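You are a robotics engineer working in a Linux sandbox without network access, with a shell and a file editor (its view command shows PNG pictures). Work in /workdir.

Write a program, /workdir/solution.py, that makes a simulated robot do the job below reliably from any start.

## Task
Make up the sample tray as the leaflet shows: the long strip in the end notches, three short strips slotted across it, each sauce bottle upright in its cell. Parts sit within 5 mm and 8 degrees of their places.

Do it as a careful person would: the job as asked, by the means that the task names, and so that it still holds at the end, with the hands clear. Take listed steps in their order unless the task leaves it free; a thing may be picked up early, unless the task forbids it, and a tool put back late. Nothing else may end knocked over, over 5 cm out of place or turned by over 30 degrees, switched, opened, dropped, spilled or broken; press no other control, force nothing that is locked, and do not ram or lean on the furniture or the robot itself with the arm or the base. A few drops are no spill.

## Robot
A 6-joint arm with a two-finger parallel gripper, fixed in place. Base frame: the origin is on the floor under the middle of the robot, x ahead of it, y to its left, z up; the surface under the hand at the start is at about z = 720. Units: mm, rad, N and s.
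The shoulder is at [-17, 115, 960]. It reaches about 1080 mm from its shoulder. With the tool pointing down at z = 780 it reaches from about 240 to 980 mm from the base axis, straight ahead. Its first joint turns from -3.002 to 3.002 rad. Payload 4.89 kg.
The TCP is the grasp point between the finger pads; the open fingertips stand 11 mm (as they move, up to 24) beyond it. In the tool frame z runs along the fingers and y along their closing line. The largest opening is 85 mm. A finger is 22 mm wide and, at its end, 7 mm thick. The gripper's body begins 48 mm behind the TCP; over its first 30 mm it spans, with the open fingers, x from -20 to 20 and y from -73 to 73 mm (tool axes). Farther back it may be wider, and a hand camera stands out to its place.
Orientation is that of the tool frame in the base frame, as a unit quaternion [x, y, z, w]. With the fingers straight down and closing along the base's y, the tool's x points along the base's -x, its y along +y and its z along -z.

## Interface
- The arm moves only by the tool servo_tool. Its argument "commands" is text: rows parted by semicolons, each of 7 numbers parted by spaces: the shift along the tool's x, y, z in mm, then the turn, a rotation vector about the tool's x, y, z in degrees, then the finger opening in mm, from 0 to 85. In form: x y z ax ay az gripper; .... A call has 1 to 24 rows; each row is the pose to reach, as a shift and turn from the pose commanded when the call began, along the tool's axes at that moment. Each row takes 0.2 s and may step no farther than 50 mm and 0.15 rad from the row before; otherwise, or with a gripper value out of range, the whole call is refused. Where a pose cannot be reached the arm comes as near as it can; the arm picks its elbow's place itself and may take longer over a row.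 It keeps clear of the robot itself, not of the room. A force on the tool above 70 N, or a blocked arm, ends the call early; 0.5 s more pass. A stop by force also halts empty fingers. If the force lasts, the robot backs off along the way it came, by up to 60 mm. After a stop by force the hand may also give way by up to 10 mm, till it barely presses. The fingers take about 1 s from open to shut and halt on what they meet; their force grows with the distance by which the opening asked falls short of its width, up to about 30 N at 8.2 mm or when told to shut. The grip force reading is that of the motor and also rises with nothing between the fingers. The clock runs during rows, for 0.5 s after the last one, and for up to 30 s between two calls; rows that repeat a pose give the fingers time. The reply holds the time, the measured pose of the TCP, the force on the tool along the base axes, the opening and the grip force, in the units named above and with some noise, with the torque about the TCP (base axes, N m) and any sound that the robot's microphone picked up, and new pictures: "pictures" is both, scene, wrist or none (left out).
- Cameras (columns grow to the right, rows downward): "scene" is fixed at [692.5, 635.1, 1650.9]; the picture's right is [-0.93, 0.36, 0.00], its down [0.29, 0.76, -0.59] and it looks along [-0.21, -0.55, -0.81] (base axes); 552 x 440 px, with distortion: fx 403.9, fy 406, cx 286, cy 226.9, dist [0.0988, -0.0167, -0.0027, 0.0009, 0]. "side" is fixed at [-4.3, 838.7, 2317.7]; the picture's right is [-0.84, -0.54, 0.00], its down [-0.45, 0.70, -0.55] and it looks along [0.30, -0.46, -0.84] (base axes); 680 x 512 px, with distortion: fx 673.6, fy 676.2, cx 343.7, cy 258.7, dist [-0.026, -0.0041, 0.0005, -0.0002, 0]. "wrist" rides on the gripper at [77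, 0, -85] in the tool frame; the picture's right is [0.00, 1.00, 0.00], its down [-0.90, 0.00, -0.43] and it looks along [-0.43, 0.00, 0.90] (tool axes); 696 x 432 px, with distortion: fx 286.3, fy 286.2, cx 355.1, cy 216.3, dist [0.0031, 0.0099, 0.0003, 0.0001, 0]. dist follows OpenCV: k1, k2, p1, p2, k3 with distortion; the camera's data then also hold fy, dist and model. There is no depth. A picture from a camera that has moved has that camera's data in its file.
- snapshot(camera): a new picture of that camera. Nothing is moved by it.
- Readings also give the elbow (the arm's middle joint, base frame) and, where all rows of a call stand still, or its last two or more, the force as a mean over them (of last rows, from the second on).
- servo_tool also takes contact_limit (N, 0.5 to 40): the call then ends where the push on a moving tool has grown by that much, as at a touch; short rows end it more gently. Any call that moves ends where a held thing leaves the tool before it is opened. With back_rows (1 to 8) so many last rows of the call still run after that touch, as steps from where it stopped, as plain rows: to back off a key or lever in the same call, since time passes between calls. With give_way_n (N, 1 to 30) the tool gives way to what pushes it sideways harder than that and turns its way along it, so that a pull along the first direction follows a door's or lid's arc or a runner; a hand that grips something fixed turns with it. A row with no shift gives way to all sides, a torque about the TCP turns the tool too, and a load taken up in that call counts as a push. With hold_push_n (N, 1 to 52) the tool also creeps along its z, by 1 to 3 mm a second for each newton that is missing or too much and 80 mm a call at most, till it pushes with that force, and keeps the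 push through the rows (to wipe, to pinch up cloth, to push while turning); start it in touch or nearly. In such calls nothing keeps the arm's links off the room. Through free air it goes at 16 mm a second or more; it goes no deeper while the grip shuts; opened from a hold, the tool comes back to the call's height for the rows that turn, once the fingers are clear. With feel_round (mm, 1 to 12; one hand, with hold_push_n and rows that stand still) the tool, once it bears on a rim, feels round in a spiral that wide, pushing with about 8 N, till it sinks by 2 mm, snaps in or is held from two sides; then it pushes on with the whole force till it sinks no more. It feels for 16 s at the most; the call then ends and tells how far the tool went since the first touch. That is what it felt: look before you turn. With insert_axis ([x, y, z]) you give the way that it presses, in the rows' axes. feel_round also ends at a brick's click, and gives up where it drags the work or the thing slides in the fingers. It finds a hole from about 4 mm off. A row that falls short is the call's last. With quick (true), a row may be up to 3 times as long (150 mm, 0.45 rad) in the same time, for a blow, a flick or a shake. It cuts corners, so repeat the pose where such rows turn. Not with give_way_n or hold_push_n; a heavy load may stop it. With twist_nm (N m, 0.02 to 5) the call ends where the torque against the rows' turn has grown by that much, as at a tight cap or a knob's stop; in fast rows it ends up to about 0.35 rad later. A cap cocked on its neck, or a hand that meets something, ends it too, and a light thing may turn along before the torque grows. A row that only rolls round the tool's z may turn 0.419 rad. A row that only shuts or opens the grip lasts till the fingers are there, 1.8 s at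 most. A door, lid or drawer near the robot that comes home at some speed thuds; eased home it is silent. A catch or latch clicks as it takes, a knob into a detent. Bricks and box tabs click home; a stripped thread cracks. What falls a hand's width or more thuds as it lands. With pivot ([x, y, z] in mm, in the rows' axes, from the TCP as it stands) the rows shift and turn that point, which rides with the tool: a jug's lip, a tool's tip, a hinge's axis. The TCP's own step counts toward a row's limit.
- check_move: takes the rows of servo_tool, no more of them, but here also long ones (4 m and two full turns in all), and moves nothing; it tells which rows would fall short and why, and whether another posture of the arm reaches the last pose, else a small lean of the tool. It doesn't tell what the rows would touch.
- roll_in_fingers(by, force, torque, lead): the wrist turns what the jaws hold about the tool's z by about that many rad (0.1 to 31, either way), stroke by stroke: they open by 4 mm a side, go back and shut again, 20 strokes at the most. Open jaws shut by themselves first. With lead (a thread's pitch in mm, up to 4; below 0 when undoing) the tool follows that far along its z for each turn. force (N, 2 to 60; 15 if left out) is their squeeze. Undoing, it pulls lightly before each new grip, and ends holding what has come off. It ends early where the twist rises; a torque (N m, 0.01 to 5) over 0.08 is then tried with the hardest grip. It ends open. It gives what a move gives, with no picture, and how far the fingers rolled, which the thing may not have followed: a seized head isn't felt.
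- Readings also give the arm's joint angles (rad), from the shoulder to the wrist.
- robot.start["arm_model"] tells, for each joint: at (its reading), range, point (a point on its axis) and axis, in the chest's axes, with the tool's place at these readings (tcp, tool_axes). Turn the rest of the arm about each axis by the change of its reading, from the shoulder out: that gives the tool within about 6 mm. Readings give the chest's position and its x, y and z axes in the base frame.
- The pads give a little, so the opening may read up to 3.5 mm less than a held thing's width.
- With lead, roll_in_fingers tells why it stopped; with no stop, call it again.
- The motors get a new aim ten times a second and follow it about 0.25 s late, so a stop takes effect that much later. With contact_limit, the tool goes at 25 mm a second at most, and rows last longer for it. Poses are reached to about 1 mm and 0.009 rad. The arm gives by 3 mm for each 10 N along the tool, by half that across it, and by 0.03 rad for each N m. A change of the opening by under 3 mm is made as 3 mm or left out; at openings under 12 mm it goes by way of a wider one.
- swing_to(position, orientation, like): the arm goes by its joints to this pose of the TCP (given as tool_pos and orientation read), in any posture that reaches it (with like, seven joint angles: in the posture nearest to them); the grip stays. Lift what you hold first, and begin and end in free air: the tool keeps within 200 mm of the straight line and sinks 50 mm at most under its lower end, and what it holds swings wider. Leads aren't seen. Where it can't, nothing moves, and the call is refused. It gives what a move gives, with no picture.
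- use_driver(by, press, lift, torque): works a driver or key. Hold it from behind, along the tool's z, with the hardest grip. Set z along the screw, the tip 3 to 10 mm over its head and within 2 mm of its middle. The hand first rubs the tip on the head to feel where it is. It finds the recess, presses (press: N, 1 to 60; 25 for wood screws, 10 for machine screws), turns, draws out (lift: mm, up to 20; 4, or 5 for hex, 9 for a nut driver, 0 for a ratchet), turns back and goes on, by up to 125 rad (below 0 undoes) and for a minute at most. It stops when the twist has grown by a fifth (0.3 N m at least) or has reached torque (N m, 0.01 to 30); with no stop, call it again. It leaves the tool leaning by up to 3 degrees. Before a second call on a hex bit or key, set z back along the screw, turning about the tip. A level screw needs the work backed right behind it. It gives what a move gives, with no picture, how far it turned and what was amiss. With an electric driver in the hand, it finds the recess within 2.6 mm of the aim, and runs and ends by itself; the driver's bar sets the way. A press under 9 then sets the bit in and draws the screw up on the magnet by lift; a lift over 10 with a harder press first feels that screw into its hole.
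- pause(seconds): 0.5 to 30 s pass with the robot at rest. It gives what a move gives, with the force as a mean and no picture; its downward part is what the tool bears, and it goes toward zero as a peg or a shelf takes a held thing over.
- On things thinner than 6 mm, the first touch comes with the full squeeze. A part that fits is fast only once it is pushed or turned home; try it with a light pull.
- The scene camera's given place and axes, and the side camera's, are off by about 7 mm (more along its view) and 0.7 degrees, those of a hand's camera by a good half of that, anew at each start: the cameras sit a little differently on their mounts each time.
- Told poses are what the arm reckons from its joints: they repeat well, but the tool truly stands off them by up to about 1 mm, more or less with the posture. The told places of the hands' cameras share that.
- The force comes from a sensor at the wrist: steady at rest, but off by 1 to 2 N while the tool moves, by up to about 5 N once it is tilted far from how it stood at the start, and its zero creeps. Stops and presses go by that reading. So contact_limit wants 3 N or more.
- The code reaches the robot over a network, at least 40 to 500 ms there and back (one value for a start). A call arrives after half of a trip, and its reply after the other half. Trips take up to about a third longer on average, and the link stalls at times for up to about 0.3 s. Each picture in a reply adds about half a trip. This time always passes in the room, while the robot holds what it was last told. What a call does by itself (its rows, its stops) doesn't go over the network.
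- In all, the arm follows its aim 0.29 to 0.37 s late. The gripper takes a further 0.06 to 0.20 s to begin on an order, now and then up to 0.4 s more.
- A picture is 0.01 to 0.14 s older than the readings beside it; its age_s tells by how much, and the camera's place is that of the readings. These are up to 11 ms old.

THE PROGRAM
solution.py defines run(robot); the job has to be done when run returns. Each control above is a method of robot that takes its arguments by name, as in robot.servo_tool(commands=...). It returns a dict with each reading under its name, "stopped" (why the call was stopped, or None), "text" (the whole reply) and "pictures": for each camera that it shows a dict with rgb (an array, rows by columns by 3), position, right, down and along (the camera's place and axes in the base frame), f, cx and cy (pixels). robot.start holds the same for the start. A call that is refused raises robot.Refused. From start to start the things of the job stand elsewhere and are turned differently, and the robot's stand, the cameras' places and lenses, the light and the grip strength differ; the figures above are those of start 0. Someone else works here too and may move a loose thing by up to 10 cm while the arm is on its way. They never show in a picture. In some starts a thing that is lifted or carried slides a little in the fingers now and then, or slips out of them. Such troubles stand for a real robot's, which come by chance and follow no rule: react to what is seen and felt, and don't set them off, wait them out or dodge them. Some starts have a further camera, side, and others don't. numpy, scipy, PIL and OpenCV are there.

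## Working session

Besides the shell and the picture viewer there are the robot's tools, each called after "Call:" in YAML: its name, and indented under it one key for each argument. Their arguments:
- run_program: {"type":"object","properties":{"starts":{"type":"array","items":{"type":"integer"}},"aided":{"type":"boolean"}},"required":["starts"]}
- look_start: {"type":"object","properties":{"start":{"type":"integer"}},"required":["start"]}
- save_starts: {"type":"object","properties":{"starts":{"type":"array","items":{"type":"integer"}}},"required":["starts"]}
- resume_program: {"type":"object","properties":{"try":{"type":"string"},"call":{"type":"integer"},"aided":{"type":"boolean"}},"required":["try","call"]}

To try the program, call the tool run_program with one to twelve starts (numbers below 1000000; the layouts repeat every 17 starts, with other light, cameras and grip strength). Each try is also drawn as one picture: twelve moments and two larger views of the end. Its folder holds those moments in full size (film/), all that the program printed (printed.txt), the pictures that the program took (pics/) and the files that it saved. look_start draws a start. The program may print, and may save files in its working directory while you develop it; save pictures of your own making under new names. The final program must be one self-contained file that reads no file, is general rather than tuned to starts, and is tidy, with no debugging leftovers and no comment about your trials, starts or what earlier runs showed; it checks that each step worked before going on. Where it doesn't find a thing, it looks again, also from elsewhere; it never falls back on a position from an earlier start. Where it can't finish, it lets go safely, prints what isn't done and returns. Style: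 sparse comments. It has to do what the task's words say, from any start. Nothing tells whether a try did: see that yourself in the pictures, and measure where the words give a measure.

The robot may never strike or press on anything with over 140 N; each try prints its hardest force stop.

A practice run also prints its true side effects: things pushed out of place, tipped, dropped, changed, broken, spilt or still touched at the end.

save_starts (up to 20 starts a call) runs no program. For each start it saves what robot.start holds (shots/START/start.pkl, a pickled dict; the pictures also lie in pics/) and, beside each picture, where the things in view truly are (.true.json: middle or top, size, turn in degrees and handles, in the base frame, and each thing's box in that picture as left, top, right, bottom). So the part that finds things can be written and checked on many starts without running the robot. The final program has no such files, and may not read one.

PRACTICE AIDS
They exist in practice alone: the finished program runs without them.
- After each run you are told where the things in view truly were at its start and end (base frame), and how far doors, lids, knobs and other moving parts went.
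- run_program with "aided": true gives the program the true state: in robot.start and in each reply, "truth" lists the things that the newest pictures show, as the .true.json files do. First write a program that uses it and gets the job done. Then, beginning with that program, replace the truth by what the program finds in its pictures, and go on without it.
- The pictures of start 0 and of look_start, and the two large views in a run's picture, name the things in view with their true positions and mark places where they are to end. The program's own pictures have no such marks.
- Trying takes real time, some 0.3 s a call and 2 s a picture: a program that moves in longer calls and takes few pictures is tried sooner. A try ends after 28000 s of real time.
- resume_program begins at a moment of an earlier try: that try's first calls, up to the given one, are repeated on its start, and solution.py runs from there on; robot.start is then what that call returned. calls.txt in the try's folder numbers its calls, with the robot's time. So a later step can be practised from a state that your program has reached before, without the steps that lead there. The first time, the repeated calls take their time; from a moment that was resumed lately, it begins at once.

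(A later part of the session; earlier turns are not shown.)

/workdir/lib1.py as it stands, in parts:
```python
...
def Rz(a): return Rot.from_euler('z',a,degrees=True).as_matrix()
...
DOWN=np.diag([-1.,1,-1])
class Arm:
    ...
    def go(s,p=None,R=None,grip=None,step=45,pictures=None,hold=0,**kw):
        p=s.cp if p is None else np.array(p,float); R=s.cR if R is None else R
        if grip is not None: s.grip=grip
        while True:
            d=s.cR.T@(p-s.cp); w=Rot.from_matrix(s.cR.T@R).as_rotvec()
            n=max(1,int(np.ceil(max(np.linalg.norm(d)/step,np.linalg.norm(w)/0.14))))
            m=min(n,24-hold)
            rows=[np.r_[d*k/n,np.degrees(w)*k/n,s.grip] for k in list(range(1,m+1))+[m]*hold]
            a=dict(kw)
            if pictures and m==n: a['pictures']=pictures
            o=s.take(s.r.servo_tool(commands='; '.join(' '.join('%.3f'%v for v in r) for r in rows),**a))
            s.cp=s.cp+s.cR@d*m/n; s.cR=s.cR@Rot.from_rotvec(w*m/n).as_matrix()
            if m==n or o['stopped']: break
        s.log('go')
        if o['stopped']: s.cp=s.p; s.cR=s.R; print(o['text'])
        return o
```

View /workdir/pics/m.png

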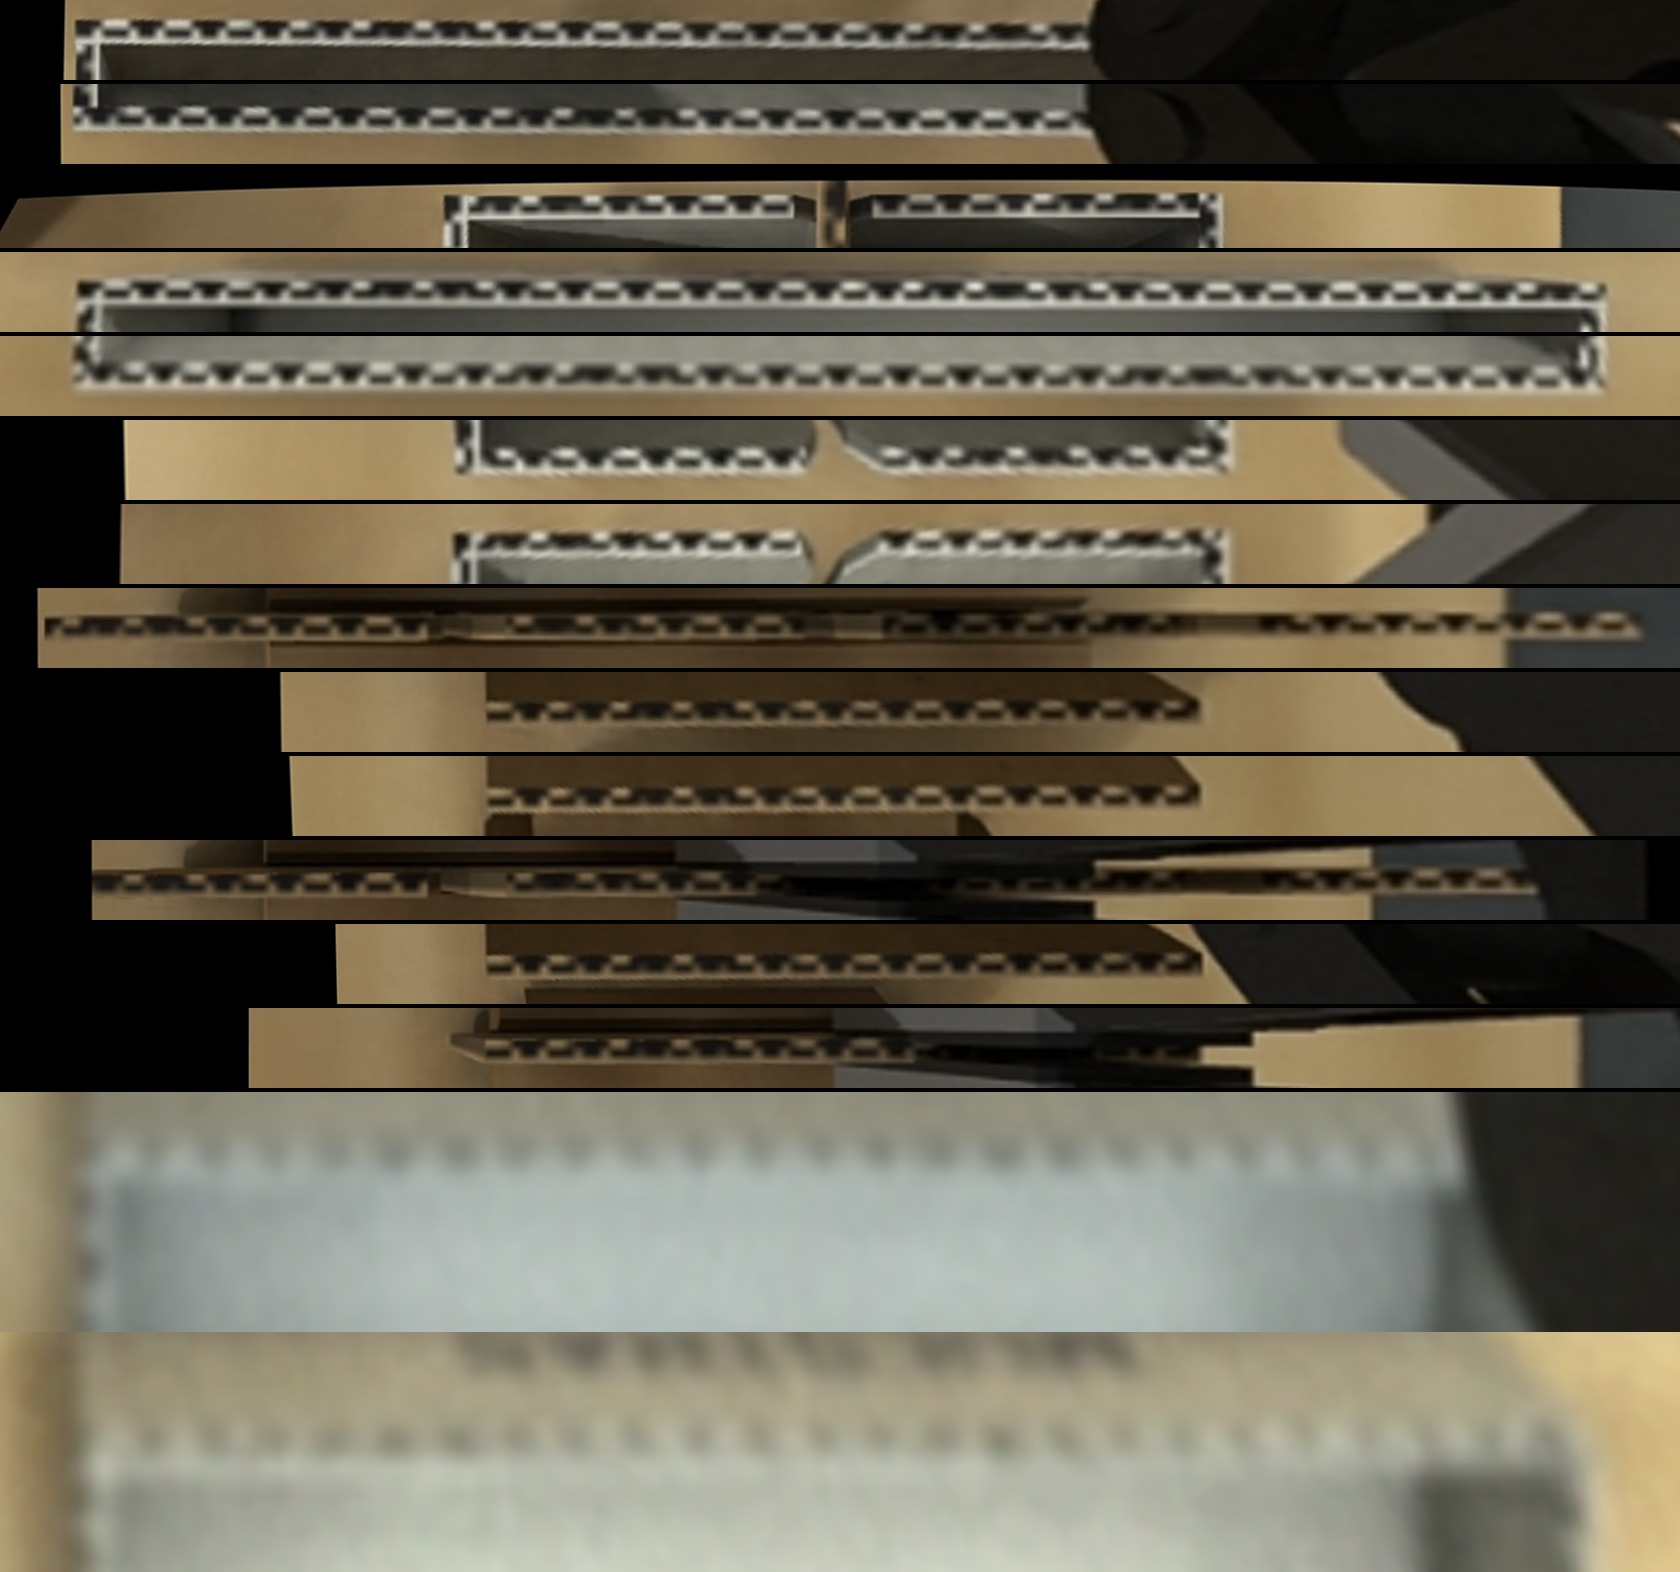

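```bash
cd /workdir; sed "s/; print(o\['text'\])//" lib1.py > solution.py; cat >> solution.py <<'E'
def things(a,n): return [t for t in a.o['truth'] if n in t['name']]
def run(robot):
    a=Arm(robot); a.log=lambda tag: watch()
    st={'held':None,'last':{}}
    def watch():
        h=st['held']
        for k,t in enumerate(a.o['truth']):
            key=(k,t['name'],len(a.o['truth'])); c=np.array(t['centre']); l=st['last'].get(key)
            if l is not None and np.linalg.norm(c-l)>8 and np.linalg.norm(c-a.p)>75 and np.linalg.norm(l-st['lp'])>75: print('MOVE t',a.o['t'],t['name'],l,c,t['tilt'],'tcp',st['lp'],a.p)
            st['last'][key]=c
        st['lp']=a.p
        if h:
            t=min(things(a,h[0]),key=lambda t:np.linalg.norm(np.array(t['centre'])-a.p)); d=a.R.T@(np.array(t['centre'])-a.p)
            if h[1] is None: h[1]=d
            if np.linalg.norm(d-h[1])>2.5 or t['tilt']>1:
                if a.o['stopped'] and 'changed by' not in a.o['stopped']: print(a.o['stopped'],a.o.get('sound'))
                if np.linalg.norm(d-h[1])>2.5: print('SLIP t',a.o['t'],h[0],h[1].round(1),d.round(1),t['yaw'],t['tilt'],t['centre'],'gap',a.o['finger_gap'],a.p)
                h[1]=d
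                if np.linalg.norm(d)>75: st['held']=None
    def grab(n): a.go(grip=0); st['held']=[n,None]; watch()
    def drop(g): st['held']=None; a.go(grip=g)
    T=robot.start['truth']
    L=[t for t in T if 'long' in t['name']][0]; yaw=L['yaw']; B=Rz(yaw); L=np.array(L['centre']); 
    o=L+B@[35,-235,0]; o[2]=0
    W=lambda x,y,z:o+B@[x,y,z]
    D=B@DOWN
    a.go([a.p[0],a.p[1],1000]); a.go(W(-40,-100,1100),D,pictures='both');a.go(W(-35,235,900),D,grip=22); a.go(W(-35,235,830))
    a.go(W(-35,235,796),step=10); grab('long'); a.go(W(-35,235,830),step=10); a.go(W(-35,235,930))
    s=90 if yaw>=0 else -90
    a.go(W(0,0,930),Rz(s)@D); a.go(W(0,0,845))
    a.go(W(0,0,796),step=4,contact_limit=5); drop(18); a.go(W(0,0,900))
    for k in range(3):
        y=285+50*k; Y=47*(k-1)
        a.go(W(-45,y,900),D,grip=20); a.go(W(-45,y,796),step=20); grab('short')
        a.go(W(-45,y,830),step=10); a.go(W(-45,y,900)); a.go(W(20,Y,900)); a.go(W(20,Y,862))
        a.go(W(20,Y,796),step=4,contact_limit=5); drop(16); a.go(W(20,Y,900))
    a.go(W(0,-250,1050),grip=60,pictures='both'); D=Rz(45)@D; st['last']={}
    for x,row in ((23.5,['red','yellow','green','white']),(-23.5,['white','green','yellow','red'])):
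        for y,col in zip((70.5,23.5,-23.5,-70.5),row):
            c=[t for t in things(a,col+' sauce') if t['tilt']<5 and t['centre'][2]<796]
            if not c: continue
            t=c[0]; p=np.array(t['centre'])
            a.go([p[0],p[1],985],D,grip=50); a.go([p[0],p[1],900])
            q=np.array(min(things(a,col),key=lambda t:np.linalg.norm(np.array(t['centre'])-p))['centre'])
            if np.linalg.norm(q-p)>3: p=q; a.go([p[0],p[1],900])
            a.go(p+[0,0,45],step=20); grab(col); a.go([p[0],p[1],985],step=30)
            a.go(W(x,y,985)); a.go(W(x,y,910))
            if a.o['finger_gap']<15: print('LOST',col); st['held']=None; robot.snapshot(camera='scene'); a.go(W(x,y,985)); continue
            a.go(W(x,y,840),step=4,contact_limit=5); drop(36); a.go(W(x,y,985))
E
```

```text
(no output)
```

Call:
run_program:
  starts: [18,19,20,21,22,25,27,28,33,35]
  aided: true

```text
start 18: the program ran to its end; ended at 286 s after 124 calls; force stops 0; side effects: none; picture: runs/006_start18/film.png
truly, at the start (base frame, mm): long divider strip middle [615.0, 417.0, 763.0], turned 0.0 degrees; short divider strip middle [585.0, 467.0, 763.0], turned 0.0 degrees; short divider strip middle [585.0, 517.0, 763.0], turned 0.0 degrees; short divider strip middle [585.0, 567.0, 763.0], turned 0.0 degrees; red sauce bottle middle [563.0, 76.0, 794.0], turned 105.0 degrees; yellow sauce bottle middle [501.0, -109.0, 794.0], turned -95.0 degrees; green sauce bottle middle [548.0, -201.0, 794.0], turned 146.0 degrees; white sauce bottle middle [703.0, -19.0, 794.0], turned 24.0 degrees; red sauce bottle middle [637.0, -235.0, 794.0], turned 37.0 degrees; yellow sauce bottle middle [690.0, -88.0, 794.0], turned -90.0 degrees; green sauce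 bottle middle [620.0, -94.0, 794.0], turned -84.0 degrees; white sauce bottle middle [679.0, 51.0, 794.0], turned 176.0 degrees
truly, at the end (base frame, mm): long divider strip middle [650.0, 183.0, 765.0], turned 90.0 degrees; short divider strip middle [585.0, 467.0, 763.0], turned 0.0 degrees; short divider strip middle [650.0, 183.0, 765.0], turned -1.0 degrees; short divider strip middle [649.0, 230.0, 765.0], turned 3.0 degrees; red sauce bottle middle [674.0, 253.0, 798.0], turned 104.0 degrees; yellow sauce bottle middle [672.0, 209.0, 798.0], turned -93.0 degrees; green sauce bottle middle [673.0, 159.0, 798.0], turned 146.0 degrees; white sauce bottle middle [675.0, 111.0, 798.0], turned 23.0 degrees; red sauce bottle middle [627.0, 111.0, 798.0], turned 37.0 degrees; yellow sauce bottle middle [625.0, 161.0, 798.0], turned -90.0 degrees; green sauce bottle middle [626.0, 206.0, 798.0], turned -84.0 degrees; white sauce bottle middle [627.0, 252.0, 798.0], turned 176.0 degrees; white sample tray middle [650.0, 183.0, 753.0], turned -90.0 degrees; bottle work board middle [625.0, 182.0, 733.0], turned -90.0 degrees; sample tray leaflet middle [943.0, 89.0, 853.0], turned -76.0 degrees; rubber ball middle [710.0, -168.0, 754.0], turned -90.0 degrees
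MOVE t 32.4 long divider strip [615. 417. 897.] [651. 182. 765.] 0 tcp [649.5 182.3 899.7] [603.9 467.5 899. ]
MOVE t 34.7 long divider strip [615. 417. 763.] [651. 182. 765.] 0 tcp [603.9 467.5 899. ] [604.8 467.1 795.4]
stopped in row 2: the held thing left the tool; the commanded pose is now the measured one None
SLIP t 40.2 short [19.8 -0.1 32.4] [ 19.5   0.6 136.5] 0.0 0 [585.0, 467.0, 763.0] gap 0.0 [604.2 466.9 899.5]
MOVE t 79.7 short divider strip [585. 517. 866.] [651. 182. 765.] 0 tcp [669.4 181.9 899.7] [603.8 567.1 899.8]
MOVE t 82.0 short divider strip [585. 517. 763.] [651. 182. 765.] 0 tcp [603.8 567.1 899.8] [604.4 567.  796. ]
MOVE t 152.0 yellow sauce bottle [ 500. -109.  940.] [671. 209. 798.] 0 tcp [ 548.8 -201.1  985.3] [ 549.  -201.4  900.9]
MOVE t 205.6 green sauce bottle [ 548. -202.  794.] [673. 159. 798.] 0 tcp [679.   51.4 985.1] [627.  252.2 984.5]
MOVE t 205.6 white sauce bottle [703. -19. 794.] [675. 111. 798.] 0 tcp [679.   51.4 985.1] [627.  252.2 984.5]
MOVE t 265.5 green sauce bottle [ 548. -201.  940.] [673. 159. 798.] 0 tcp [625.9 158.3 984.9] [ 636.5 -234.6  986. ]
MOVE t 265.5 white sauce bottle [703. -19. 794.] [675. 111. 798.] 0 tcp [625.9 158.3 984.9] [ 636.5 -234.6  986. ]
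MOVE t 265.5 yellow sauce bottle [690. -88. 794.] [625. 161. 798.] 0 tcp [625.9 158.3 984.9] [ 636.5 -234.6  986. ]
MOVE t 265.5 green sauce bottle [620. -94. 794.] [626. 206. 798.] 0 tcp [625.9 158.3 984.9] [ 636.5 -234.6  986. ]
MOVE t 265.5 white sauce bottle [679.  51. 794.] [627. 252. 798.] 0 tcp [625.9 158.3 984.9] [ 636.5 -234.6  986. ]
MOVE t 267.0 yellow sauce bottle [690. -88. 794.] [625. 161. 798.] 0 tcp [ 636.5 -234.6  986. ] [ 637.1 -234.7  901.4]
MOVE t 267.0 green sauce bottle [620. -94. 794.] [626. 206. 798.] 0 tcp [ 636.5 -234.6  986. ] [ 637.1 -234.7  901.4]

start 19: the program ran to its end; ended at 272 s after 124 calls; force stops 0; side effects: none; picture: runs/006_start19/film.png
truly, at the start (base frame, mm): long divider strip middle [665.0, 317.0, 763.0], turned 0.0 degrees; short divider strip middle [635.0, 367.0, 763.0], turned 0.0 degrees; short divider strip middle [635.0, 417.0, 763.0], turned 0.0 degrees; short divider strip middle [635.0, 467.0, 763.0], turned 0.0 degrees; red sauce bottle middle [597.0, -65.0, 794.0], turned -179.0 degrees; yellow sauce bottle middle [537.0, -156.0, 794.0], turned 0.0 degrees; green sauce bottle middle [595.0, -325.0, 794.0], turned 166.0 degrees; white sauce bottle middle [528.0, -6.0, 794.0], turned 2.0 degrees; red sauce bottle middle [677.0, -292.0, 794.0], turned -143.0 degrees; yellow sauce bottle middle [741.0, -96.0, 794.0], turned 80.0 degrees; green sauce bottle middle [655.0, -188.0, 794.0], turned -90.0 degrees; white sauce bottle middle [578.0, 141.0, 794.0], turned 16.0 degrees
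truly, at the end (base frame, mm): long divider strip middle [700.0, 82.0, 765.0], turned 90.0 degrees; short divider strip middle [700.0, 35.0, 765.0], turned -4.0 degrees; short divider strip middle [700.0, 82.0, 765.0], turned 1.0 degrees; short divider strip middle [699.0, 129.0, 765.0], turned 0.0 degrees; red sauce bottle middle [724.0, 152.0, 798.0], turned -179.0 degrees; yellow sauce bottle middle [724.0, 106.0, 798.0], turned 0.0 degrees; green sauce bottle middle [725.0, 57.0, 798.0], turned 166.0 degrees; white sauce bottle middle [723.0, 11.0, 798.0], turned 2.0 degrees; red sauce bottle middle [676.0, 15.0, 798.0], turned -142.0 degrees; yellow sauce bottle middle [676.0, 59.0, 798.0], turned 80.0 degrees; green sauce bottle middle [677.0, 105.0, 798.0], turned -90.0 degrees; white sauce bottle middle [675.0, 154.0, 798.0], turned 15.0 degrees; white sample tray middle [700.0, 82.0, 753.0], turned -90.0 degrees; bottle work board middle [675.0, 82.0, 733.0], turned -90.0 degrees; rubber ball middle [760.0, -268.0, 754.0], turned -90.0 degrees; sample tray leaflet middle [1029.0, 17.0, 853.0], turned -72.0 degrees
truly, parts that move: lid left corner tab turns from 85 (shut) to 0 (open) degrees: -0 at the start, -0 to -0 on the way, -0 at the end; lid left corner tab turns from 85 (shut) to 0 (open) degrees: -0 at the start, -0 to -0 on the way, -0 at the end; lid left corner tab turns from 85 (shut) to 0 (open) degrees: -0.1 at the start, -0.1 to -0.1 on the way, -0.1 at the end
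SLIP t 18.4 long [-0.9 -0.3 33. ] [-0.4  0.1 38.7] 90.0 0 [699.0, 82.0, 891.0] gap 2.7 [699.2  81.7 929.7]
MOVE t 29.8 long divider strip [664. 317. 897.] [700.  83. 765.] 0 tcp [699.2  82.  899.8] [654.3 366.9 899.7]
MOVE t 51.1 short divider strip [635. 366. 868.] [700.  35. 765.] 0 tcp [719.5  35.2 900.5] [653.5 416.8 899.5]
MOVE t 53.3 long divider strip [665. 317. 763.] [700.  82. 765.] 0 tcp [653.5 416.8 899.5] [654.2 417.3 795.8]
MOVE t 53.3 short divider strip [635. 367. 763.] [700.  35. 765.] 0 tcp [653.5 416.8 899.5] [654.2 417.3 795.8]
MOVE t 73.6 short divider strip [635. 416. 867.] [701.  81. 765.] 0 tcp [719.4  81.9 899.9] [657.1 466.2 901.5]
MOVE t 144.5 yellow sauce bottle [ 537. -156.  940.] [724. 106. 798.] 0 tcp [ 594.8 -324.8  898.5] [ 594.6 -324.8  837.7]
MOVE t 164.3 green sauce bottle [ 595. -325.  794.] [725.  57. 798.] 0 tcp [723.3  58.6 985. ] [527.4  -5.6 984.4]
MOVE t 184.9 green sauce bottle [ 595. -325.  794.] [725.  57. 798.] 0 tcp [723.1  11.7 985.3] [577.6 141.1 984.2]
MOVE t 184.9 white sauce bottle [528.  -6. 794.] [723.  11. 798.] 0 tcp [723.1  11.7 985.3] [577.6 141.1 984.2]
MOVE t 193.4 white sauce bottle [527.  -6. 940.] [723.  11. 798.] 0 tcp [577.3 141.  984.6] [676.9 153.1 984.6]
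MOVE t 251.7 yellow sauce bottle [741. -96. 794.] [676.  59. 798.] 0 tcp [676.5  58.2 984.9] [ 679.  -291.9  984.6]
MOVE t 251.7 green sauce bottle [ 655. -188.  794.] [677. 105. 798.] 0 tcp [676.5  58.2 984.9] [ 679.  -291.9  984.6]
MOVE t 251.7 white sauce bottle [577. 141. 940.] [675. 154. 798.] 0 tcp [676.5  58.2 984.9] [ 679.  -291.9  984.6]
MOVE t 253.9 yellow sauce bottle [741. -96. 794.] [676.  59. 798.] 0 tcp [ 679.  -291.9  984.6] [ 678.6 -292.6  899.6]
MOVE t 253.9 green sauce bottle [ 655. -188.  940.] [677. 105. 798.] 0 tcp [ 679.  -291.9  984.6] [ 678.6 -292.6  899.6]

start 20: the program ran to its end; ended at 240 s after 124 calls; force stops 0; side effects: none; picture: runs/006_start20/film.png
truly, at the start (base frame, mm): long divider strip middle [615.0, 367.0, 763.0], turned 0.0 degrees; short divider strip middle [585.0, 417.0, 763.0], turned 0.0 degrees; short divider strip middle [585.0, 467.0, 763.0], turned 0.0 degrees; short divider strip middle [585.0, 517.0, 763.0], turned 0.0 degrees; red sauce bottle middle [494.0, 185.0, 794.0], turned 142.0 degrees; yellow sauce bottle middle [513.0, -77.0, 794.0], turned 120.0 degrees; green sauce bottle middle [528.0, -267.0, 794.0], turned 111.0 degrees; white sauce bottle middle [560.0, 35.0, 794.0], turned 94.0 degrees; red sauce bottle middle [605.0, -218.0, 794.0], turned -90.0 degrees; yellow sauce bottle middle [700.0, -47.0, 794.0], turned -129.0 degrees; green sauce bottle middle [580.0, -89.0, 794.0], turned -174.0 degrees; white sauce bottle middle [635.0, -18.0, 794.0], turned 170.0 degrees; bottle work board middle [625.0, 132.0, 733.0], turned -90.0 degrees; white sample tray middle [650.0, 132.0, 753.0], turned -90.0 degrees
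truly, at the end (base frame, mm): long divider strip middle [613.0, 367.0, 763.0], turned 0.0 degrees; short divider strip middle [651.0, 68.0, 737.0], turned 0.0 degrees; short divider strip middle [651.0, 132.0, 765.0], turned 0.0 degrees; short divider strip middle [650.0, 179.0, 765.0], turned -1.0 degrees; red sauce bottle middle [674.0, 202.0, 798.0], turned 143.0 degrees; yellow sauce bottle middle [675.0, 155.0, 798.0], turned 120.0 degrees; green sauce bottle middle [672.0, 112.0, 800.0], turned 111.0 degrees; white sauce bottle middle [676.0, 59.0, 801.0], turned 93.0 degrees; red sauce bottle middle [626.0, 64.0, 801.0], turned -89.0 degrees; yellow sauce bottle middle [628.0, 112.0, 800.0], turned -130.0 degrees; green sauce bottle middle [626.0, 157.0, 798.0], turned -173.0 degrees; white sauce bottle middle [629.0, 201.0, 798.0], turned 170.0 degrees; white sample tray middle [651.0, 131.0, 753.0], turned -90.0 degrees; bottle work board middle [625.0, 132.0, 733.0], turned -90.0 degrees; rubber ball middle [710.0, -218.0, 754.0], turned -90.0 degrees; sample tray leaflet middle [990.0, 196.0, 853.0], turned -103.0 degrees
truly, parts that move: lid left corner tab turns from 85 (shut) to 0 (open) degrees: -0 at the start, -0 to -0 on the way, -0 at the end; lid left corner tab turns from 85 (shut) to 0 (open) degrees: -0 at the start, -0 to -0 on the way, -0 at the end
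stopped in row 3: the held thing left the tool; the commanded pose is now the measured one None
SLIP t 13.6 long [ 0.5 -0.3 32.9] [  2.3  -0.  167.2] 0.0 0 [613.0, 367.0, 763.0] gap 0.0 [614.6 367.  930.2]
MOVE t 46.9 short divider strip [585. 417. 763.] [650.  85. 765.] 0 tcp [669.9  85.  900.3] [605.1 467.5 898.6]
MOVE t 50.5 short divider strip [650.  85. 765.] [650.  69. 737.] 90 tcp [605.7 466.9 794.5] [605.7 466.9 794.4]
MOVE t 52.2 short divider strip [650.  85. 765.] [650.  69. 737.] 90 tcp [605.7 466.9 794.4] [605.2 466.8 828.9]
MOVE t 66.3 short divider strip [585. 467. 868.] [650. 131. 765.] 0 tcp [669.7 132.1 900.1] [605.2 517.5 898.9]
MOVE t 85.5 short divider strip [585. 417. 867.] [650.  69. 737.] 90 tcp [669.9 179.1 899.6] [ 649.7 -117.5 1051.2]
MOVE t 85.5 short divider strip [585. 467. 763.] [650. 131. 765.] 0 tcp [669.9 179.1 899.6] [ 649.7 -117.5 1051.2]
MOVE t 85.5 short divider strip [585. 517. 763.] [649. 179. 765.] 0 tcp [669.9 179.1 899.6] [ 649.7 -117.5 1051.2]
SLIP t 121.0 yellow [-0.4 -0.8 45.8] [-0.6 -0.  50.1] 120.0 0 [674.0, 156.0, 798.0] gap 25.1 [673.6 155.7 848.1]
MOVE t 128.0 red sauce bottle [494. 186. 940.] [674. 203. 798.] 0 tcp [ 528.9 -267.9  984.9] [ 528.5 -266.9  900.3]
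MOVE t 128.0 yellow sauce bottle [513. -77. 794.] [674. 156. 798.] 0 tcp [ 528.9 -267.9  984.9] [ 528.5 -266.9  900.3]
MOVE t 129.8 yellow sauce bottle [513. -76. 940.] [674. 156. 798.] 0 tcp [ 528.5 -266.9  900.3] [ 528.8 -267.3  839.1]
MOVE t 148.1 green sauce bottle [ 528. -267.  794.] [672. 113. 800.] 4 tcp [673.9 109.1 984.1] [559.9  35.5 983.9]
MOVE t 173.1 white sauce bottle [560.  35. 939.] [676.  59. 801.] 0 tcp [635.3 -18.3 984.6] [626.5 202.4 984.7]
MOVE t 223.4 yellow sauce bottle [700. -47. 794.] [629. 112. 800.] 6 tcp [626.2 108.3 984.9] [ 604.  -218.3  985. ]
MOVE t 223.4 green sauce bottle [580. -89. 940.] [626. 157. 798.] 0 tcp [626.2 108.3 984.9] [ 604.  -218.3  985. ]

start 21: the program ran to its end; ended at 277 s after 124 calls; force stops 0; side effects: none; picture: runs/006_start21/film.png
truly, at the start (base frame, mm): long divider strip middle [665.0, 417.0, 763.0], turned 0.0 degrees; short divider strip middle [635.0, 467.0, 763.0], turned 0.0 degrees; short divider strip middle [635.0, 517.0, 763.0], turned 0.0 degrees; short divider strip middle [635.0, 567.0, 763.0], turned 0.0 degrees; red sauce bottle middle [592.0, 208.0, 794.0], turned 108.0 degrees; yellow sauce bottle middle [555.0, -93.0, 794.0], turned -113.0 degrees; green sauce bottle middle [626.0, -265.0, 782.0], turned -78.0 degrees; white sauce bottle middle [738.0, 5.0, 794.0], turned -47.0 degrees; red sauce bottle middle [685.0, -198.0, 794.0], turned 77.0 degrees; yellow sauce bottle middle [756.0, -96.0, 794.0], turned -175.0 degrees; green sauce bottle middle [625.0, -133.0, 794.0], turned 169.0 degrees; white sauce bottle middle [551.0, 127.0, 794.0], turned 98.0 degrees; bottle work board middle [675.0, 182.0, 733.0], turned -90.0 degrees; white sample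 tray middle [700.0, 182.0, 753.0], turned -90.0 degrees
truly, at the end (base frame, mm): long divider strip middle [700.0, 183.0, 765.0], turned 90.0 degrees; short divider strip middle [700.0, 136.0, 765.0], turned 0.0 degrees; short divider strip middle [700.0, 183.0, 765.0], turned 0.0 degrees; short divider strip middle [700.0, 231.0, 765.0], turned 1.0 degrees; red sauce bottle middle [724.0, 253.0, 798.0], turned 108.0 degrees; yellow sauce bottle middle [722.0, 209.0, 798.0], turned -113.0 degrees; green sauce bottle middle [725.0, 159.0, 798.0], turned -78.0 degrees; white sauce bottle middle [723.0, 112.0, 798.0], turned -47.0 degrees; red sauce bottle middle [678.0, 111.0, 798.0], turned 76.0 degrees; yellow sauce bottle middle [677.0, 159.0, 798.0], turned -175.0 degrees; green sauce bottle middle [676.0, 209.0, 798.0], turned 172.0 degrees; white sauce bottle middle [675.0, 255.0, 798.0], turned 99.0 degrees; white sample tray middle [700.0, 182.0, 753.0], turned -90.0 degrees; bottle work board middle [675.0, 182.0, 733.0], turned -90.0 degrees; rubber ball middle [760.0, -168.0, 754.0], turned -90.0 degrees; sample tray leaflet middle [1032.0, 279.0, 853.0], turned -102.0 degrees
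MOVE t 30.7 long divider strip [665. 417. 897.] [701. 181. 765.] 0 tcp [699.2 181.4 899.6] [653.2 467.1 900.5]
MOVE t 52.5 short divider strip [635. 467. 867.] [701. 135. 765.] 0 tcp [719.6 135.1 899.8] [655.3 517.8 900.1]
MOVE t 75.7 long divider strip [665. 417. 763.] [700. 182. 765.] 0 tcp [719.9 181.5 900. ] [655.2 566.2 900.8]
MOVE t 75.7 short divider strip [635. 467. 763.] [700. 135. 765.] 0 tcp [719.9 181.5 900. ] [655.2 566.2 900.8]
MOVE t 75.7 short divider strip [635. 517. 763.] [699. 183. 765.] 0 tcp [719.9 181.5 900. ] [655.2 566.2 900.8]
MOVE t 98.5 short divider strip [635. 518. 867.] [700. 183. 765.] 0 tcp [719.9 229.5 900.8] [ 701.   -66.9 1050.5]
MOVE t 98.5 short divider strip [635. 567. 763.] [701. 229. 765.] 0 tcp [719.9 229.5 900.8] [ 701.   -66.9 1050.5]
MOVE t 188.9 yellow sauce bottle [555. -93. 940.] [722. 209. 798.] 0 tcp [723.9 112.  985. ] [550.6 126.5 984.8]
MOVE t 188.9 green sauce bottle [ 626. -265.  782.] [725. 159. 798.] 0 tcp [723.9 112.  985. ] [550.6 126.5 984.8]
MOVE t 188.9 white sauce bottle [738.   5. 794.] [723. 112. 798.] 0 tcp [723.9 112.  985. ] [550.6 126.5 984.8]
MOVE t 233.6 green sauce bottle [ 624. -133.  940.] [676. 209. 798.] 0 tcp [676.2 205.3 985.1] [755.3 -96.2 984.2]
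MOVE t 255.4 green sauce bottle [ 625. -264.  939.] [725. 159. 798.] 0 tcp [675.9 158.6 985.3] [ 683.1 -197.8  984.8]
MOVE t 255.4 white sauce bottle [738.   5. 794.] [723. 112. 798.] 0 tcp [675.9 158.6 985.3] [ 683.1 -197.8  984.8]
MOVE t 255.4 yellow sauce bottle [756. -96. 794.] [677. 159. 798.] 0 tcp [675.9 158.6 985.3] [ 683.1 -197.8  984.8]
MOVE t 255.4 green sauce bottle [ 625. -133.  794.] [676. 209. 798.] 0 tcp [675.9 158.6 985.3] [ 683.1 -197.8  984.8]
MOVE t 255.4 white sauce bottle [551. 127. 794.] [675. 255. 798.] 0 tcp [675.9 158.6 985.3] [ 683.1 -197.8  984.8]
MOVE t 256.9 yellow sauce bottle [756. -97. 940.] [677. 159. 798.] 0 tcp [ 683.1 -197.8  984.8] [ 683.6 -198.4  900. ]

start 22: the program ran to its end; ended at 238 s after 124 calls; force stops 0; side effects: none; picture: runs/006_start22/film.png
truly, at the start (base frame, mm): long divider strip middle [765.0, 417.0, 763.0], turned 0.0 degrees; short divider strip middle [735.0, 467.0, 763.0], turned 0.0 degrees; short divider strip middle [735.0, 517.0, 763.0], turned 0.0 degrees; short divider strip middle [735.0, 567.0, 763.0], turned 0.0 degrees; red sauce bottle middle [682.0, 181.0, 794.0], turned 34.0 degrees; yellow sauce bottle middle [633.0, -98.0, 794.0], turned 66.0 degrees; green sauce bottle middle [709.0, -260.0, 782.0], turned -2.0 degrees; white sauce bottle middle [635.0, 268.0, 794.0], turned 106.0 degrees; red sauce bottle middle [790.0, -224.0, 794.0], turned -143.0 degrees; yellow sauce bottle middle [746.0, 17.0, 794.0], turned 9.0 degrees; green sauce bottle middle [755.0, -88.0, 794.0], turned -90.0 degrees; white sauce bottle middle [648.0, 106.0, 794.0], turned -16.0 degrees
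truly, at the end (base frame, mm): long divider strip middle [800.0, 182.0, 765.0], turned 90.0 degrees; short divider strip middle [800.0, 135.0, 765.0], turned 4.0 degrees; short divider strip middle [800.0, 182.0, 765.0], turned 0.0 degrees; short divider strip middle [800.0, 229.0, 765.0], turned 3.0 degrees; red sauce bottle middle [824.0, 253.0, 798.0], turned 34.0 degrees; yellow sauce bottle middle [822.0, 209.0, 798.0], turned 65.0 degrees; green sauce bottle middle [823.0, 159.0, 798.0], turned -1.0 degrees; white sauce bottle middle [823.0, 115.0, 798.0], turned 110.0 degrees; red sauce bottle middle [778.0, 110.0, 798.0], turned -142.0 degrees; yellow sauce bottle middle [777.0, 159.0, 798.0], turned 9.0 degrees; green sauce bottle middle [776.0, 206.0, 798.0], turned -90.0 degrees; white sauce bottle middle [775.0, 253.0, 798.0], turned -16.0 degrees; white sample tray middle [800.0, 182.0, 753.0], turned -90.0 degrees; bottle work board middle [775.0, 182.0, 733.0], turned -90.0 degrees; rubber ball middle [860.0, -168.0, 754.0], turned -90.0 degrees; sample tray leaflet middle [1117.0, 168.0, 853.0], turned -94.0 degrees
517. 866.] [801. 182. 765.] 0 tcp [819.7 182.1 899.7] [755.7 567.7 899.3]
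MOVE t 83.9 long divider strip [765. 418. 897.] [800. 182. 765.] 0 tcp [819.6 229.  899.7] [ 800.7  -68.3 1050.3]
MOVE t 83.9 short divider strip [735. 467. 763.] [800. 135. 765.] 0 tcp [819.6 229.  899.7] [ 800.7  -68.3 1050.3]
MOVE t 83.9 short divider strip [735. 517. 763.] [800. 182. 765.] 0 tcp [819.6 229.  899.7] [ 800.7  -68.3 1050.3]
MOVE t 83.9 short divider strip [735. 567. 763.] [799. 229. 765.] 0 tcp [819.6 229.  899.7] [ 800.7  -68.3 1050.3]
MOVE t 143.4 red sauce bottle [682. 181. 940.] [824. 253. 798.] 0 tcp [823.6 158.  984.6] [635.5 267.5 984.8]
MOVE t 143.4 yellow sauce bottle [633. -98. 794.] [821. 209. 798.] 0 tcp [823.6 158.  984.6] [635.5 267.5 984.8]
MOVE t 143.4 green sauce bottle [ 709. -260.  782.] [823. 159. 798.] 0 tcp [823.6 158.  984.6] [635.5 267.5 984.8]
MOVE t 161.1 yellow sauce bottle [633. -99. 940.] [821. 209. 798.] 0 tcp [823.5 111.5 984.8] [648.  105.5 984.6]
MOVE t 161.1 green sauce bottle [ 709. -260.  782.] [823. 159. 798.] 0 tcp [823.5 111.5 984.8] [648.  105.5 984.6]
MOVE t 161.1 white sauce bottle [635. 268. 794.] [823. 115. 798.] 0 tcp [823.5 111.5 984.8] [648.  105.5 984.6]
MOVE t 219.8 green sauce bottle [ 709. -260.  940.] [823. 159. 798.] 0 tcp [776.1 158.1 984.4] [ 788.  -223.5  983.9]
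MOVE t 219.8 white sauce bottle [635. 268. 794.] [823. 115. 798.] 0 tcp [776.1 158.1 984.4] [ 788.  -223.5  983.9]
MOVE t 219.8 yellow sauce bottle [746.  17. 794.] [777. 159. 798.] 0 tcp [776.1 158.1 984.4] [ 788.  -223.5  983.9]
MOVE t 219.8 green sauce bottle [755. -88. 794.] [776. 206. 798.] 0 tcp [776.1 158.1 984.4] [ 788.  -223.5  983.9]
MOVE t 219.8 white sauce bottle [648. 106. 794.] [775. 253. 798.] 0 tcp [776.1 158.1 984.4] [ 788.  -223.5  983.9]
MOVE t 221.7 white sauce bottle [634. 268. 940.] [823. 115. 798.] 0 tcp [ 788.  -223.5  983.9] [ 788.3 -224.5  899.1]
MOVE t 221.7 yellow sauce bottle [746.  17. 794.] [777. 159. 798.] 0 tcp [ 788.  -223.5  983.9] [ 788.3 -224.5  899.1]
MOVE t 221.7 green sauce bottle [755. -88. 794.] [776. 206. 798.] 0 tcp [ 788.  -223.5  983.9] [ 788.3 -224.5  899.1]
MOVE t 221.7 white sauce bottle [648. 106. 794.] [775. 253. 798.] 0 tcp [ 788.  -223.5  983.9] [ 788.3 -224.5  899.1]
MOVE t 223.1 yellow sauce bottle [746.  17. 794.] [777. 159. 798.] 0 tcp [ 788.3 -224.5  899.1] [ 788.1 -224.6  838.6]
MOVE t 223.1 green sauce bottle [755. -88. 941.] [776. 206. 798.] 0 tcp [ 788.3 -224.5  899.1] [ 788.1 -224.6  838.6]

start 25: the program ran to its end; ended at 252 s after 124 calls; force stops 0; side effects: none; picture: runs/006_start25/film.png
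truly, at the start (base frame, mm): long divider strip middle [715.0, 367.0, 763.0], turned 0.0 degrees; short divider strip middle [685.0, 417.0, 763.0], turned 0.0 degrees; short divider strip middle [685.0, 467.0, 763.0], turned 0.0 degrees; short divider strip middle [685.0, 517.0, 763.0], turned 0.0 degrees; red sauce bottle middle [705.0, -61.0, 794.0], turned -23.0 degrees; yellow sauce bottle middle [620.0, -138.0, 794.0], turned -90.0 degrees; green sauce bottle middle [646.0, -246.0, 794.0], turned -132.0 degrees; white sauce bottle middle [641.0, 88.0, 794.0], turned 6.0 degrees; red sauce bottle middle [675.0, -317.0, 782.0], turned 122.0 degrees; yellow sauce bottle middle [781.0, -146.0, 794.0], turned 96.0 degrees; green sauce bottle middle [716.0, -188.0, 794.0], turned -61.0 degrees; white sauce bottle middle [795.0, -6.0, 794.0], turned -134.0 degrees
truly, at the end (base frame, mm): long divider strip middle [750.0, 132.0, 765.0], turned 90.0 degrees; short divider strip middle [751.0, 85.0, 765.0], turned 3.0 degrees; short divider strip middle [751.0, 133.0, 765.0], turned 0.0 degrees; short divider strip middle [750.0, 179.0, 765.0], turned 0.0 degrees; red sauce bottle middle [772.0, 205.0, 798.0], turned -25.0 degrees; yellow sauce bottle middle [772.0, 157.0, 798.0], turned -90.0 degrees; green sauce bottle middle [774.0, 108.0, 798.0], turned -131.0 degrees; white sauce bottle middle [773.0, 62.0, 798.0], turned 4.0 degrees; red sauce bottle middle [727.0, 62.0, 798.0], turned 122.0 degrees; yellow sauce bottle middle [728.0, 106.0, 798.0], turned 94.0 degrees; green sauce bottle middle [726.0, 155.0, 798.0], turned -61.0 degrees; white sauce bottle middle [726.0, 205.0, 798.0], turned -132.0 degrees; white sample tray middle [750.0, 133.0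, 753.0], turned -90.0 degrees; bottle work board middle [725.0, 132.0, 733.0], turned -90.0 degrees; rubber ball middle [810.0, -218.0, 754.0], turned -90.0 degrees; sample tray leaflet middle [1037.0, 208.0, 853.0], turned -101.0 degrees
MOVE t 28.2 long divider strip [715. 367. 898.] [750. 131. 765.] 0 tcp [749.9 132.2 900.3] [705.  417.4 899.5]
MOVE t 48.3 short divider strip [684. 417. 867.] [749.  85. 765.] 0 tcp [770.   85.6 900.2] [705.4 466.8 899.9]
MOVE t 88.7 short divider strip [685. 517. 797.] [752. 179. 765.] 0 tcp [770.  179.2 900. ] [ 751.4 -117.4 1051.1]
MOVE t 136.4 yellow sauce bottle [ 620. -138.  940.] [772. 157. 798.] 0 tcp [ 647.  -245.6  984.9] [ 646.7 -246.5  899.7]
MOVE t 181.2 green sauce bottle [ 646. -246.  794.] [773. 108. 798.] 0 tcp [795.4  -6.5 985.1] [726.2 202.3 985.4]
MOVE t 181.2 white sauce bottle [641.  88. 794.] [773.  62. 798.] 0 tcp [795.4  -6.5 985.1] [726.2 202.3 985.4]
MOVE t 215.2 green sauce bottle [ 716. -188.  940.] [726. 155. 798.] 0 tcp [726.3 155.6 985. ] [ 781.1 -145.7  984.1]
MOVE t 234.9 green sauce bottle [ 646. -246.  941.] [774. 108. 798.] 0 tcp [726.2 108.1 985.4] [ 673.9 -317.4  984.9]
MOVE t 234.9 white sauce bottle [641.  88. 794.] [773.  62. 798.] 0 tcp [726.2 108.1 985.4] [ 673.9 -317.4  984.9]
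MOVE t 234.9 yellow sauce bottle [ 781. -146.  794.] [728. 106. 798.] 0 tcp [726.2 108.1 985.4] [ 673.9 -317.4  984.9]
MOVE t 234.9 green sauce bottle [ 716. -188.  794.] [726. 155. 798.] 0 tcp [726.2 108.1 985.4] [ 673.9 -317.4  984.9]
MOVE t 234.9 white sauce bottle [795.  -6. 794.] [726. 205. 798.] 0 tcp [726.2 108.1 985.4] [ 673.9 -317.4  984.9]

start 27: the program ran to its end; ended at 267 s after 124 calls; force stops 0; side effects: none; picture: runs/006_start27/film.png
truly, at the start (base frame, mm): long divider strip middle [715.0, 367.0, 763.0], turned 0.0 degrees; short divider strip middle [685.0, 417.0, 763.0], turned 0.0 degrees; short divider strip middle [685.0, 467.0, 763.0], turned 0.0 degrees; short divider strip middle [685.0, 517.0, 763.0], turned 0.0 degrees; red sauce bottle middle [790.0, -58.0, 794.0], turned -90.0 degrees; yellow sauce bottle middle [698.0, -66.0, 794.0], turned -171.0 degrees; green sauce bottle middle [611.0, -283.0, 794.0], turned -52.0 degrees; white sauce bottle middle [715.0, -1.0, 794.0], turned 0.0 degrees; red sauce bottle middle [714.0, -202.0, 794.0], turned -32.0 degrees; yellow sauce bottle middle [790.0, -138.0, 794.0], turned -90.0 degrees; green sauce bottle middle [705.0, -138.0, 794.0], turned -90.0 degrees; white sauce bottle middle [641.0, 62.0, 794.0], turned -11.0 degrees; bottle work board middle [725.0, 132.0, 733.0], turned -90.0 degrees
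truly, at the end (base frame, mm): long divider strip middle [750.0, 132.0, 765.0], turned 90.0 degrees; short divider strip middle [750.0, 85.0, 765.0], turned 0.0 degrees; short divider strip middle [750.0, 132.0, 765.0], turned -1.0 degrees; short divider strip middle [751.0, 179.0, 765.0], turned 0.0 degrees; red sauce bottle middle [773.0, 204.0, 798.0], turned -90.0 degrees; yellow sauce bottle middle [774.0, 153.0, 798.0], turned -170.0 degrees; green sauce bottle middle [773.0, 109.0, 798.0], turned -52.0 degrees; white sauce bottle middle [773.0, 62.0, 798.0], turned 0.0 degrees; red sauce bottle middle [726.0, 62.0, 798.0], turned -32.0 degrees; yellow sauce bottle middle [725.0, 110.0, 798.0], turned -90.0 degrees; green sauce bottle middle [726.0, 157.0, 798.0], turned -89.0 degrees; white sauce bottle middle [726.0, 205.0, 798.0], turned -10.0 degrees; white sample tray middle [750.0, 132.0, 753.0], turned -90.0 degrees; bottle work board middle [725.0, 132.0, 733.0], turned -90.0 degrees; rubber ball middle [810.0, -218.0, 754.0], turned -90.0 degrees; sample tray leaflet middle [1120.0, 93.0, 853.0], turned -70.0 degrees
truly, parts that move: lid left corner tab turns from 85 (shut) to 0 (open) degrees: -0 at the start, -0 to -0 on the way, -0 at the end; lid left corner tab turns from 85 (shut) to 0 (open) degrees: -0 at the start, -0 to -0 on the way, -0 at the end; lid left corner tab turns from 85 (shut) to 0 (open) degrees: -0.1 at the start, -0.1 to -0.1 on the way, -0.1 at the end
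MOVE t 30.8 long divider strip [715. 367. 897.] [750. 132. 765.] 0 tcp [750.1 132.2 899.4] [704.6 416.5 899.9]
MOVE t 52.3 short divider strip [685. 417. 868.] [750.  85. 765.] 0 tcp [769.6  85.3 899.7] [706.  467.4 900.6]
MOVE t 54.6 long divider strip [715. 367. 763.] [750. 132. 765.] 0 tcp [706.  467.4 900.6] [706.7 467.3 797.2]
MOVE t 54.6 short divider strip [685. 417. 763.] [750.  85. 765.] 0 tcp [706.  467.4 900.6] [706.7 467.3 797.2]
MOVE t 74.1 short divider strip [685. 468. 867.] [749. 133. 765.] 0 tcp [769.6 132.5 900.1] [703.9 518.1 898.4]
MOVE t 95.7 short divider strip [685. 467. 763.] [750. 133. 765.] 0 tcp [769.5 179.7 900.3] [ 749.5 -118.  1050.3]
MOVE t 95.7 short divider strip [685. 517. 763.] [751. 179. 765.] 0 tcp [769.5 179.7 900.3] [ 749.5 -118.  1050.3]
MOVE t 117.1 red sauce bottle [773. 203. 939.] [773. 204. 798.] 0 tcp [773.4 202.6 843.7] [773.1 202.  984.8]
MOVE t 184.2 yellow sauce bottle [698. -66. 940.] [774. 153. 798.] 0 tcp [773.1  60.9 985.4] [640.7  61.  984.9]
MOVE t 184.2 green sauce bottle [ 611. -283.  794.] [773. 109. 798.] 0 tcp [773.1  60.9 985.4] [640.7  61.  984.9]
MOVE t 184.2 white sauce bottle [715.  -1. 794.] [773.  62. 798.] 0 tcp [773.1  60.9 985.4] [640.7  61.  984.9]
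MOVE t 248.3 yellow sauce bottle [ 790. -138.  794.] [725. 110. 798.] 0 tcp [726.4 109.3 985.2] [ 714.5 -201.8  985.3]
MOVE t 248.3 green sauce bottle [ 705. -138.  940.] [726. 157. 798.] 0 tcp [726.4 109.3 985.2] [ 714.5 -201.8  985.3]

start 28: the program ran to its end; ended at 252 s after 124 calls; force stops 0; side effects: none; picture: runs/006_start28/film.png
truly, at the start (base frame, mm): long divider strip middle [615.0, 417.0, 763.0], turned 0.0 degrees; short divider strip middle [585.0, 467.0, 763.0], turned 0.0 degrees; short divider strip middle [585.0, 517.0, 763.0], turned 0.0 degrees; short divider strip middle [585.0, 567.0, 763.0], turned 0.0 degrees; red sauce bottle middle [546.0, 55.0, 794.0], turned -137.0 degrees; yellow sauce bottle middle [477.0, -60.0, 794.0], turned -32.0 degrees; green sauce bottle middle [514.0, -218.0, 794.0], turned -81.0 degrees; white sauce bottle middle [526.0, 140.0, 794.0], turned 76.0 degrees; red sauce bottle middle [634.0, -213.0, 794.0], turned -17.0 degrees; yellow sauce bottle middle [690.0, -88.0, 794.0], turned -90.0 degrees; green sauce bottle middle [632.0, -77.0, 794.0], turned -1.0 degrees; white sauce bottle middle [668.0, 14.0, 794.0], turned 98.0 degrees; rubber ball middle [710.0, -168.0, 754.0], turned -90.0 degrees; white sample tray middle [650.0, 182.0, 753.0], turned -90.0 degrees; bottle work board middle [625.0, 182.0, 733.0], turned -90.0 degrees
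truly, at the end (base frame, mm): long divider strip middle [651.0, 183.0, 765.0], turned 90.0 degrees; short divider strip middle [651.0, 136.0, 765.0], turned 0.0 degrees; short divider strip middle [650.0, 183.0, 765.0], turned -1.0 degrees; short divider strip middle [645.0, 230.0, 792.0], turned 0.0 degrees; red sauce bottle middle [674.0, 252.0, 798.0], turned -137.0 degrees; yellow sauce bottle middle [673.0, 206.0, 798.0], turned -32.0 degrees; green sauce bottle middle [673.0, 159.0, 798.0], turned -82.0 degrees; white sauce bottle middle [676.0, 110.0, 798.0], turned 76.0 degrees; red sauce bottle middle [628.0, 111.0, 798.0], turned -17.0 degrees; yellow sauce bottle middle [625.0, 160.0, 798.0], turned -89.0 degrees; green sauce bottle middle [626.0, 206.0, 798.0], turned -1.0 degrees; white sauce bottle middle [627.0, 252.0, 798.0], turned 98.0 degrees; white sample tray middle [650.0, 182.0, 753.0], turned -90.0 degrees; bottle work board middle [625.0, 182.0, 733.0], turned -90.0 degrees; rubber ball middle [710.0, -168.0, 754.0], turned -90.0 degrees; sample tray leaflet middle [1007.0, 90.0, 853.0], turned -71.0 degrees
truly, parts that move: lid left corner tab turns from 85 (shut) to 0 (open) degrees: -0 at the start, -0 to -0 on the way, -0 at the end
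MOVE t 28.9 long divider strip [615. 417. 897.] [650. 183. 765.] 0 tcp [649.8 182.3 899.8] [603.4 467.4 899.6]
MOVE t 49.5 short divider strip [585. 467. 867.] [652. 135. 765.] 0 tcp [669.3 135.4 899.6] [605.2 517.8 899.3]
MOVE t 51.6 long divider strip [615. 417. 763.] [651. 182. 765.] 0 tcp [605.2 517.8 899.3] [605.6 518.  795.5]
MOVE t 51.6 short divider strip [585. 467. 763.] [652. 135. 765.] 0 tcp [605.2 517.8 899.3] [605.6 518.  795.5]
MOVE t 70.0 short divider strip [585. 518. 867.] [650. 183. 765.] 0 tcp [669.8 182.  899.6] [604.  567.3 898.9]
MOVE t 72.1 short divider strip [585. 518. 763.] [650. 183. 765.] 0 tcp [604.  567.3 898.9] [604.1 566.7 795.1]
SLIP t 75.5 short [19.   0.5 31.9] [19.1  0.8 45.9] 0.0 1 [585.0, 567.0, 783.0] gap 2.7 [604.1 566.5 828.9]
SLIP t 79.4 short [19.1  0.8 45.9] [17.3  0.6 47.7] 0.0 3 [653.0, 229.0, 852.0] gap 2.7 [670.2 228.7 899.7]
MOVE t 87.9 short divider strip [585. 567. 783.] [645. 229. 793.] 24 tcp [669.9 228.4 899.7] [ 648.5  -68.5 1049.1]
MOVE t 108.1 red sauce bottle [673. 253. 940.] [674. 251. 798.] 0 tcp [673.4 251.9 842.3] [673.9 252.6 985.4]
MOVE t 135.5 yellow sauce bottle [477. -60. 941.] [673. 206. 798.] 0 tcp [ 513.5 -218.3  901. ] [ 513.3 -218.2  839.6]
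MOVE t 153.0 green sauce bottle [ 514. -218.  794.] [673. 158. 798.] 0 tcp [673.2 158.6 985.4] [525.8 141.  984.9]
MOVE t 180.8 white sauce bottle [526. 141. 940.] [676. 110. 798.] 0 tcp [667.9  14.4 984.9] [625.6 252.9 984.9]
MOVE t 234.1 green sauce bottle [ 514. -218.  940.] [673. 159. 798.] 0 tcp [626.3 158.4 985. ] [ 634.1 -213.4  984.1]
MOVE t 234.1 white sauce bottle [526. 140. 794.] [676. 110. 798.] 0 tcp [626.3 158.4 985. ] [ 634.1 -213.4  984.1]
MOVE t 234.1 yellow sauce bottle [690. -88. 794.] [625. 160. 798.] 0 tcp [626.3 158.4 985. ] [ 634.1 -213.4  984.1]
MOVE t 234.1 green sauce bottle [632. -77. 794.] [626. 206. 798.] 0 tcp [626.3 158.4 985. ] [ 634.1 -213.4  984.1]
MOVE t 234.1 white sauce bottle [668.  14. 794.] [627. 252. 798.] 0 tcp [626.3 158.4 985. ] [ 634.1 -213.4  984.1]
MOVE t 235.4 yellow sauce bottle [690. -88. 794.] [625. 160. 798.] 0 tcp [ 634.1 -213.4  984.1] [ 633.9 -213.2  899.6]
MOVE t 235.4 green sauce bottle [632. -77. 794.] [626. 206. 798.] 0 tcp [ 634.1 -213.4  984.1] [ 633.9 -213.2  899.6]

start 33: the program ran to its end; ended at 269 s after 123 calls; force stops 0; side effects: none; picture: runs/006_start33/film.png
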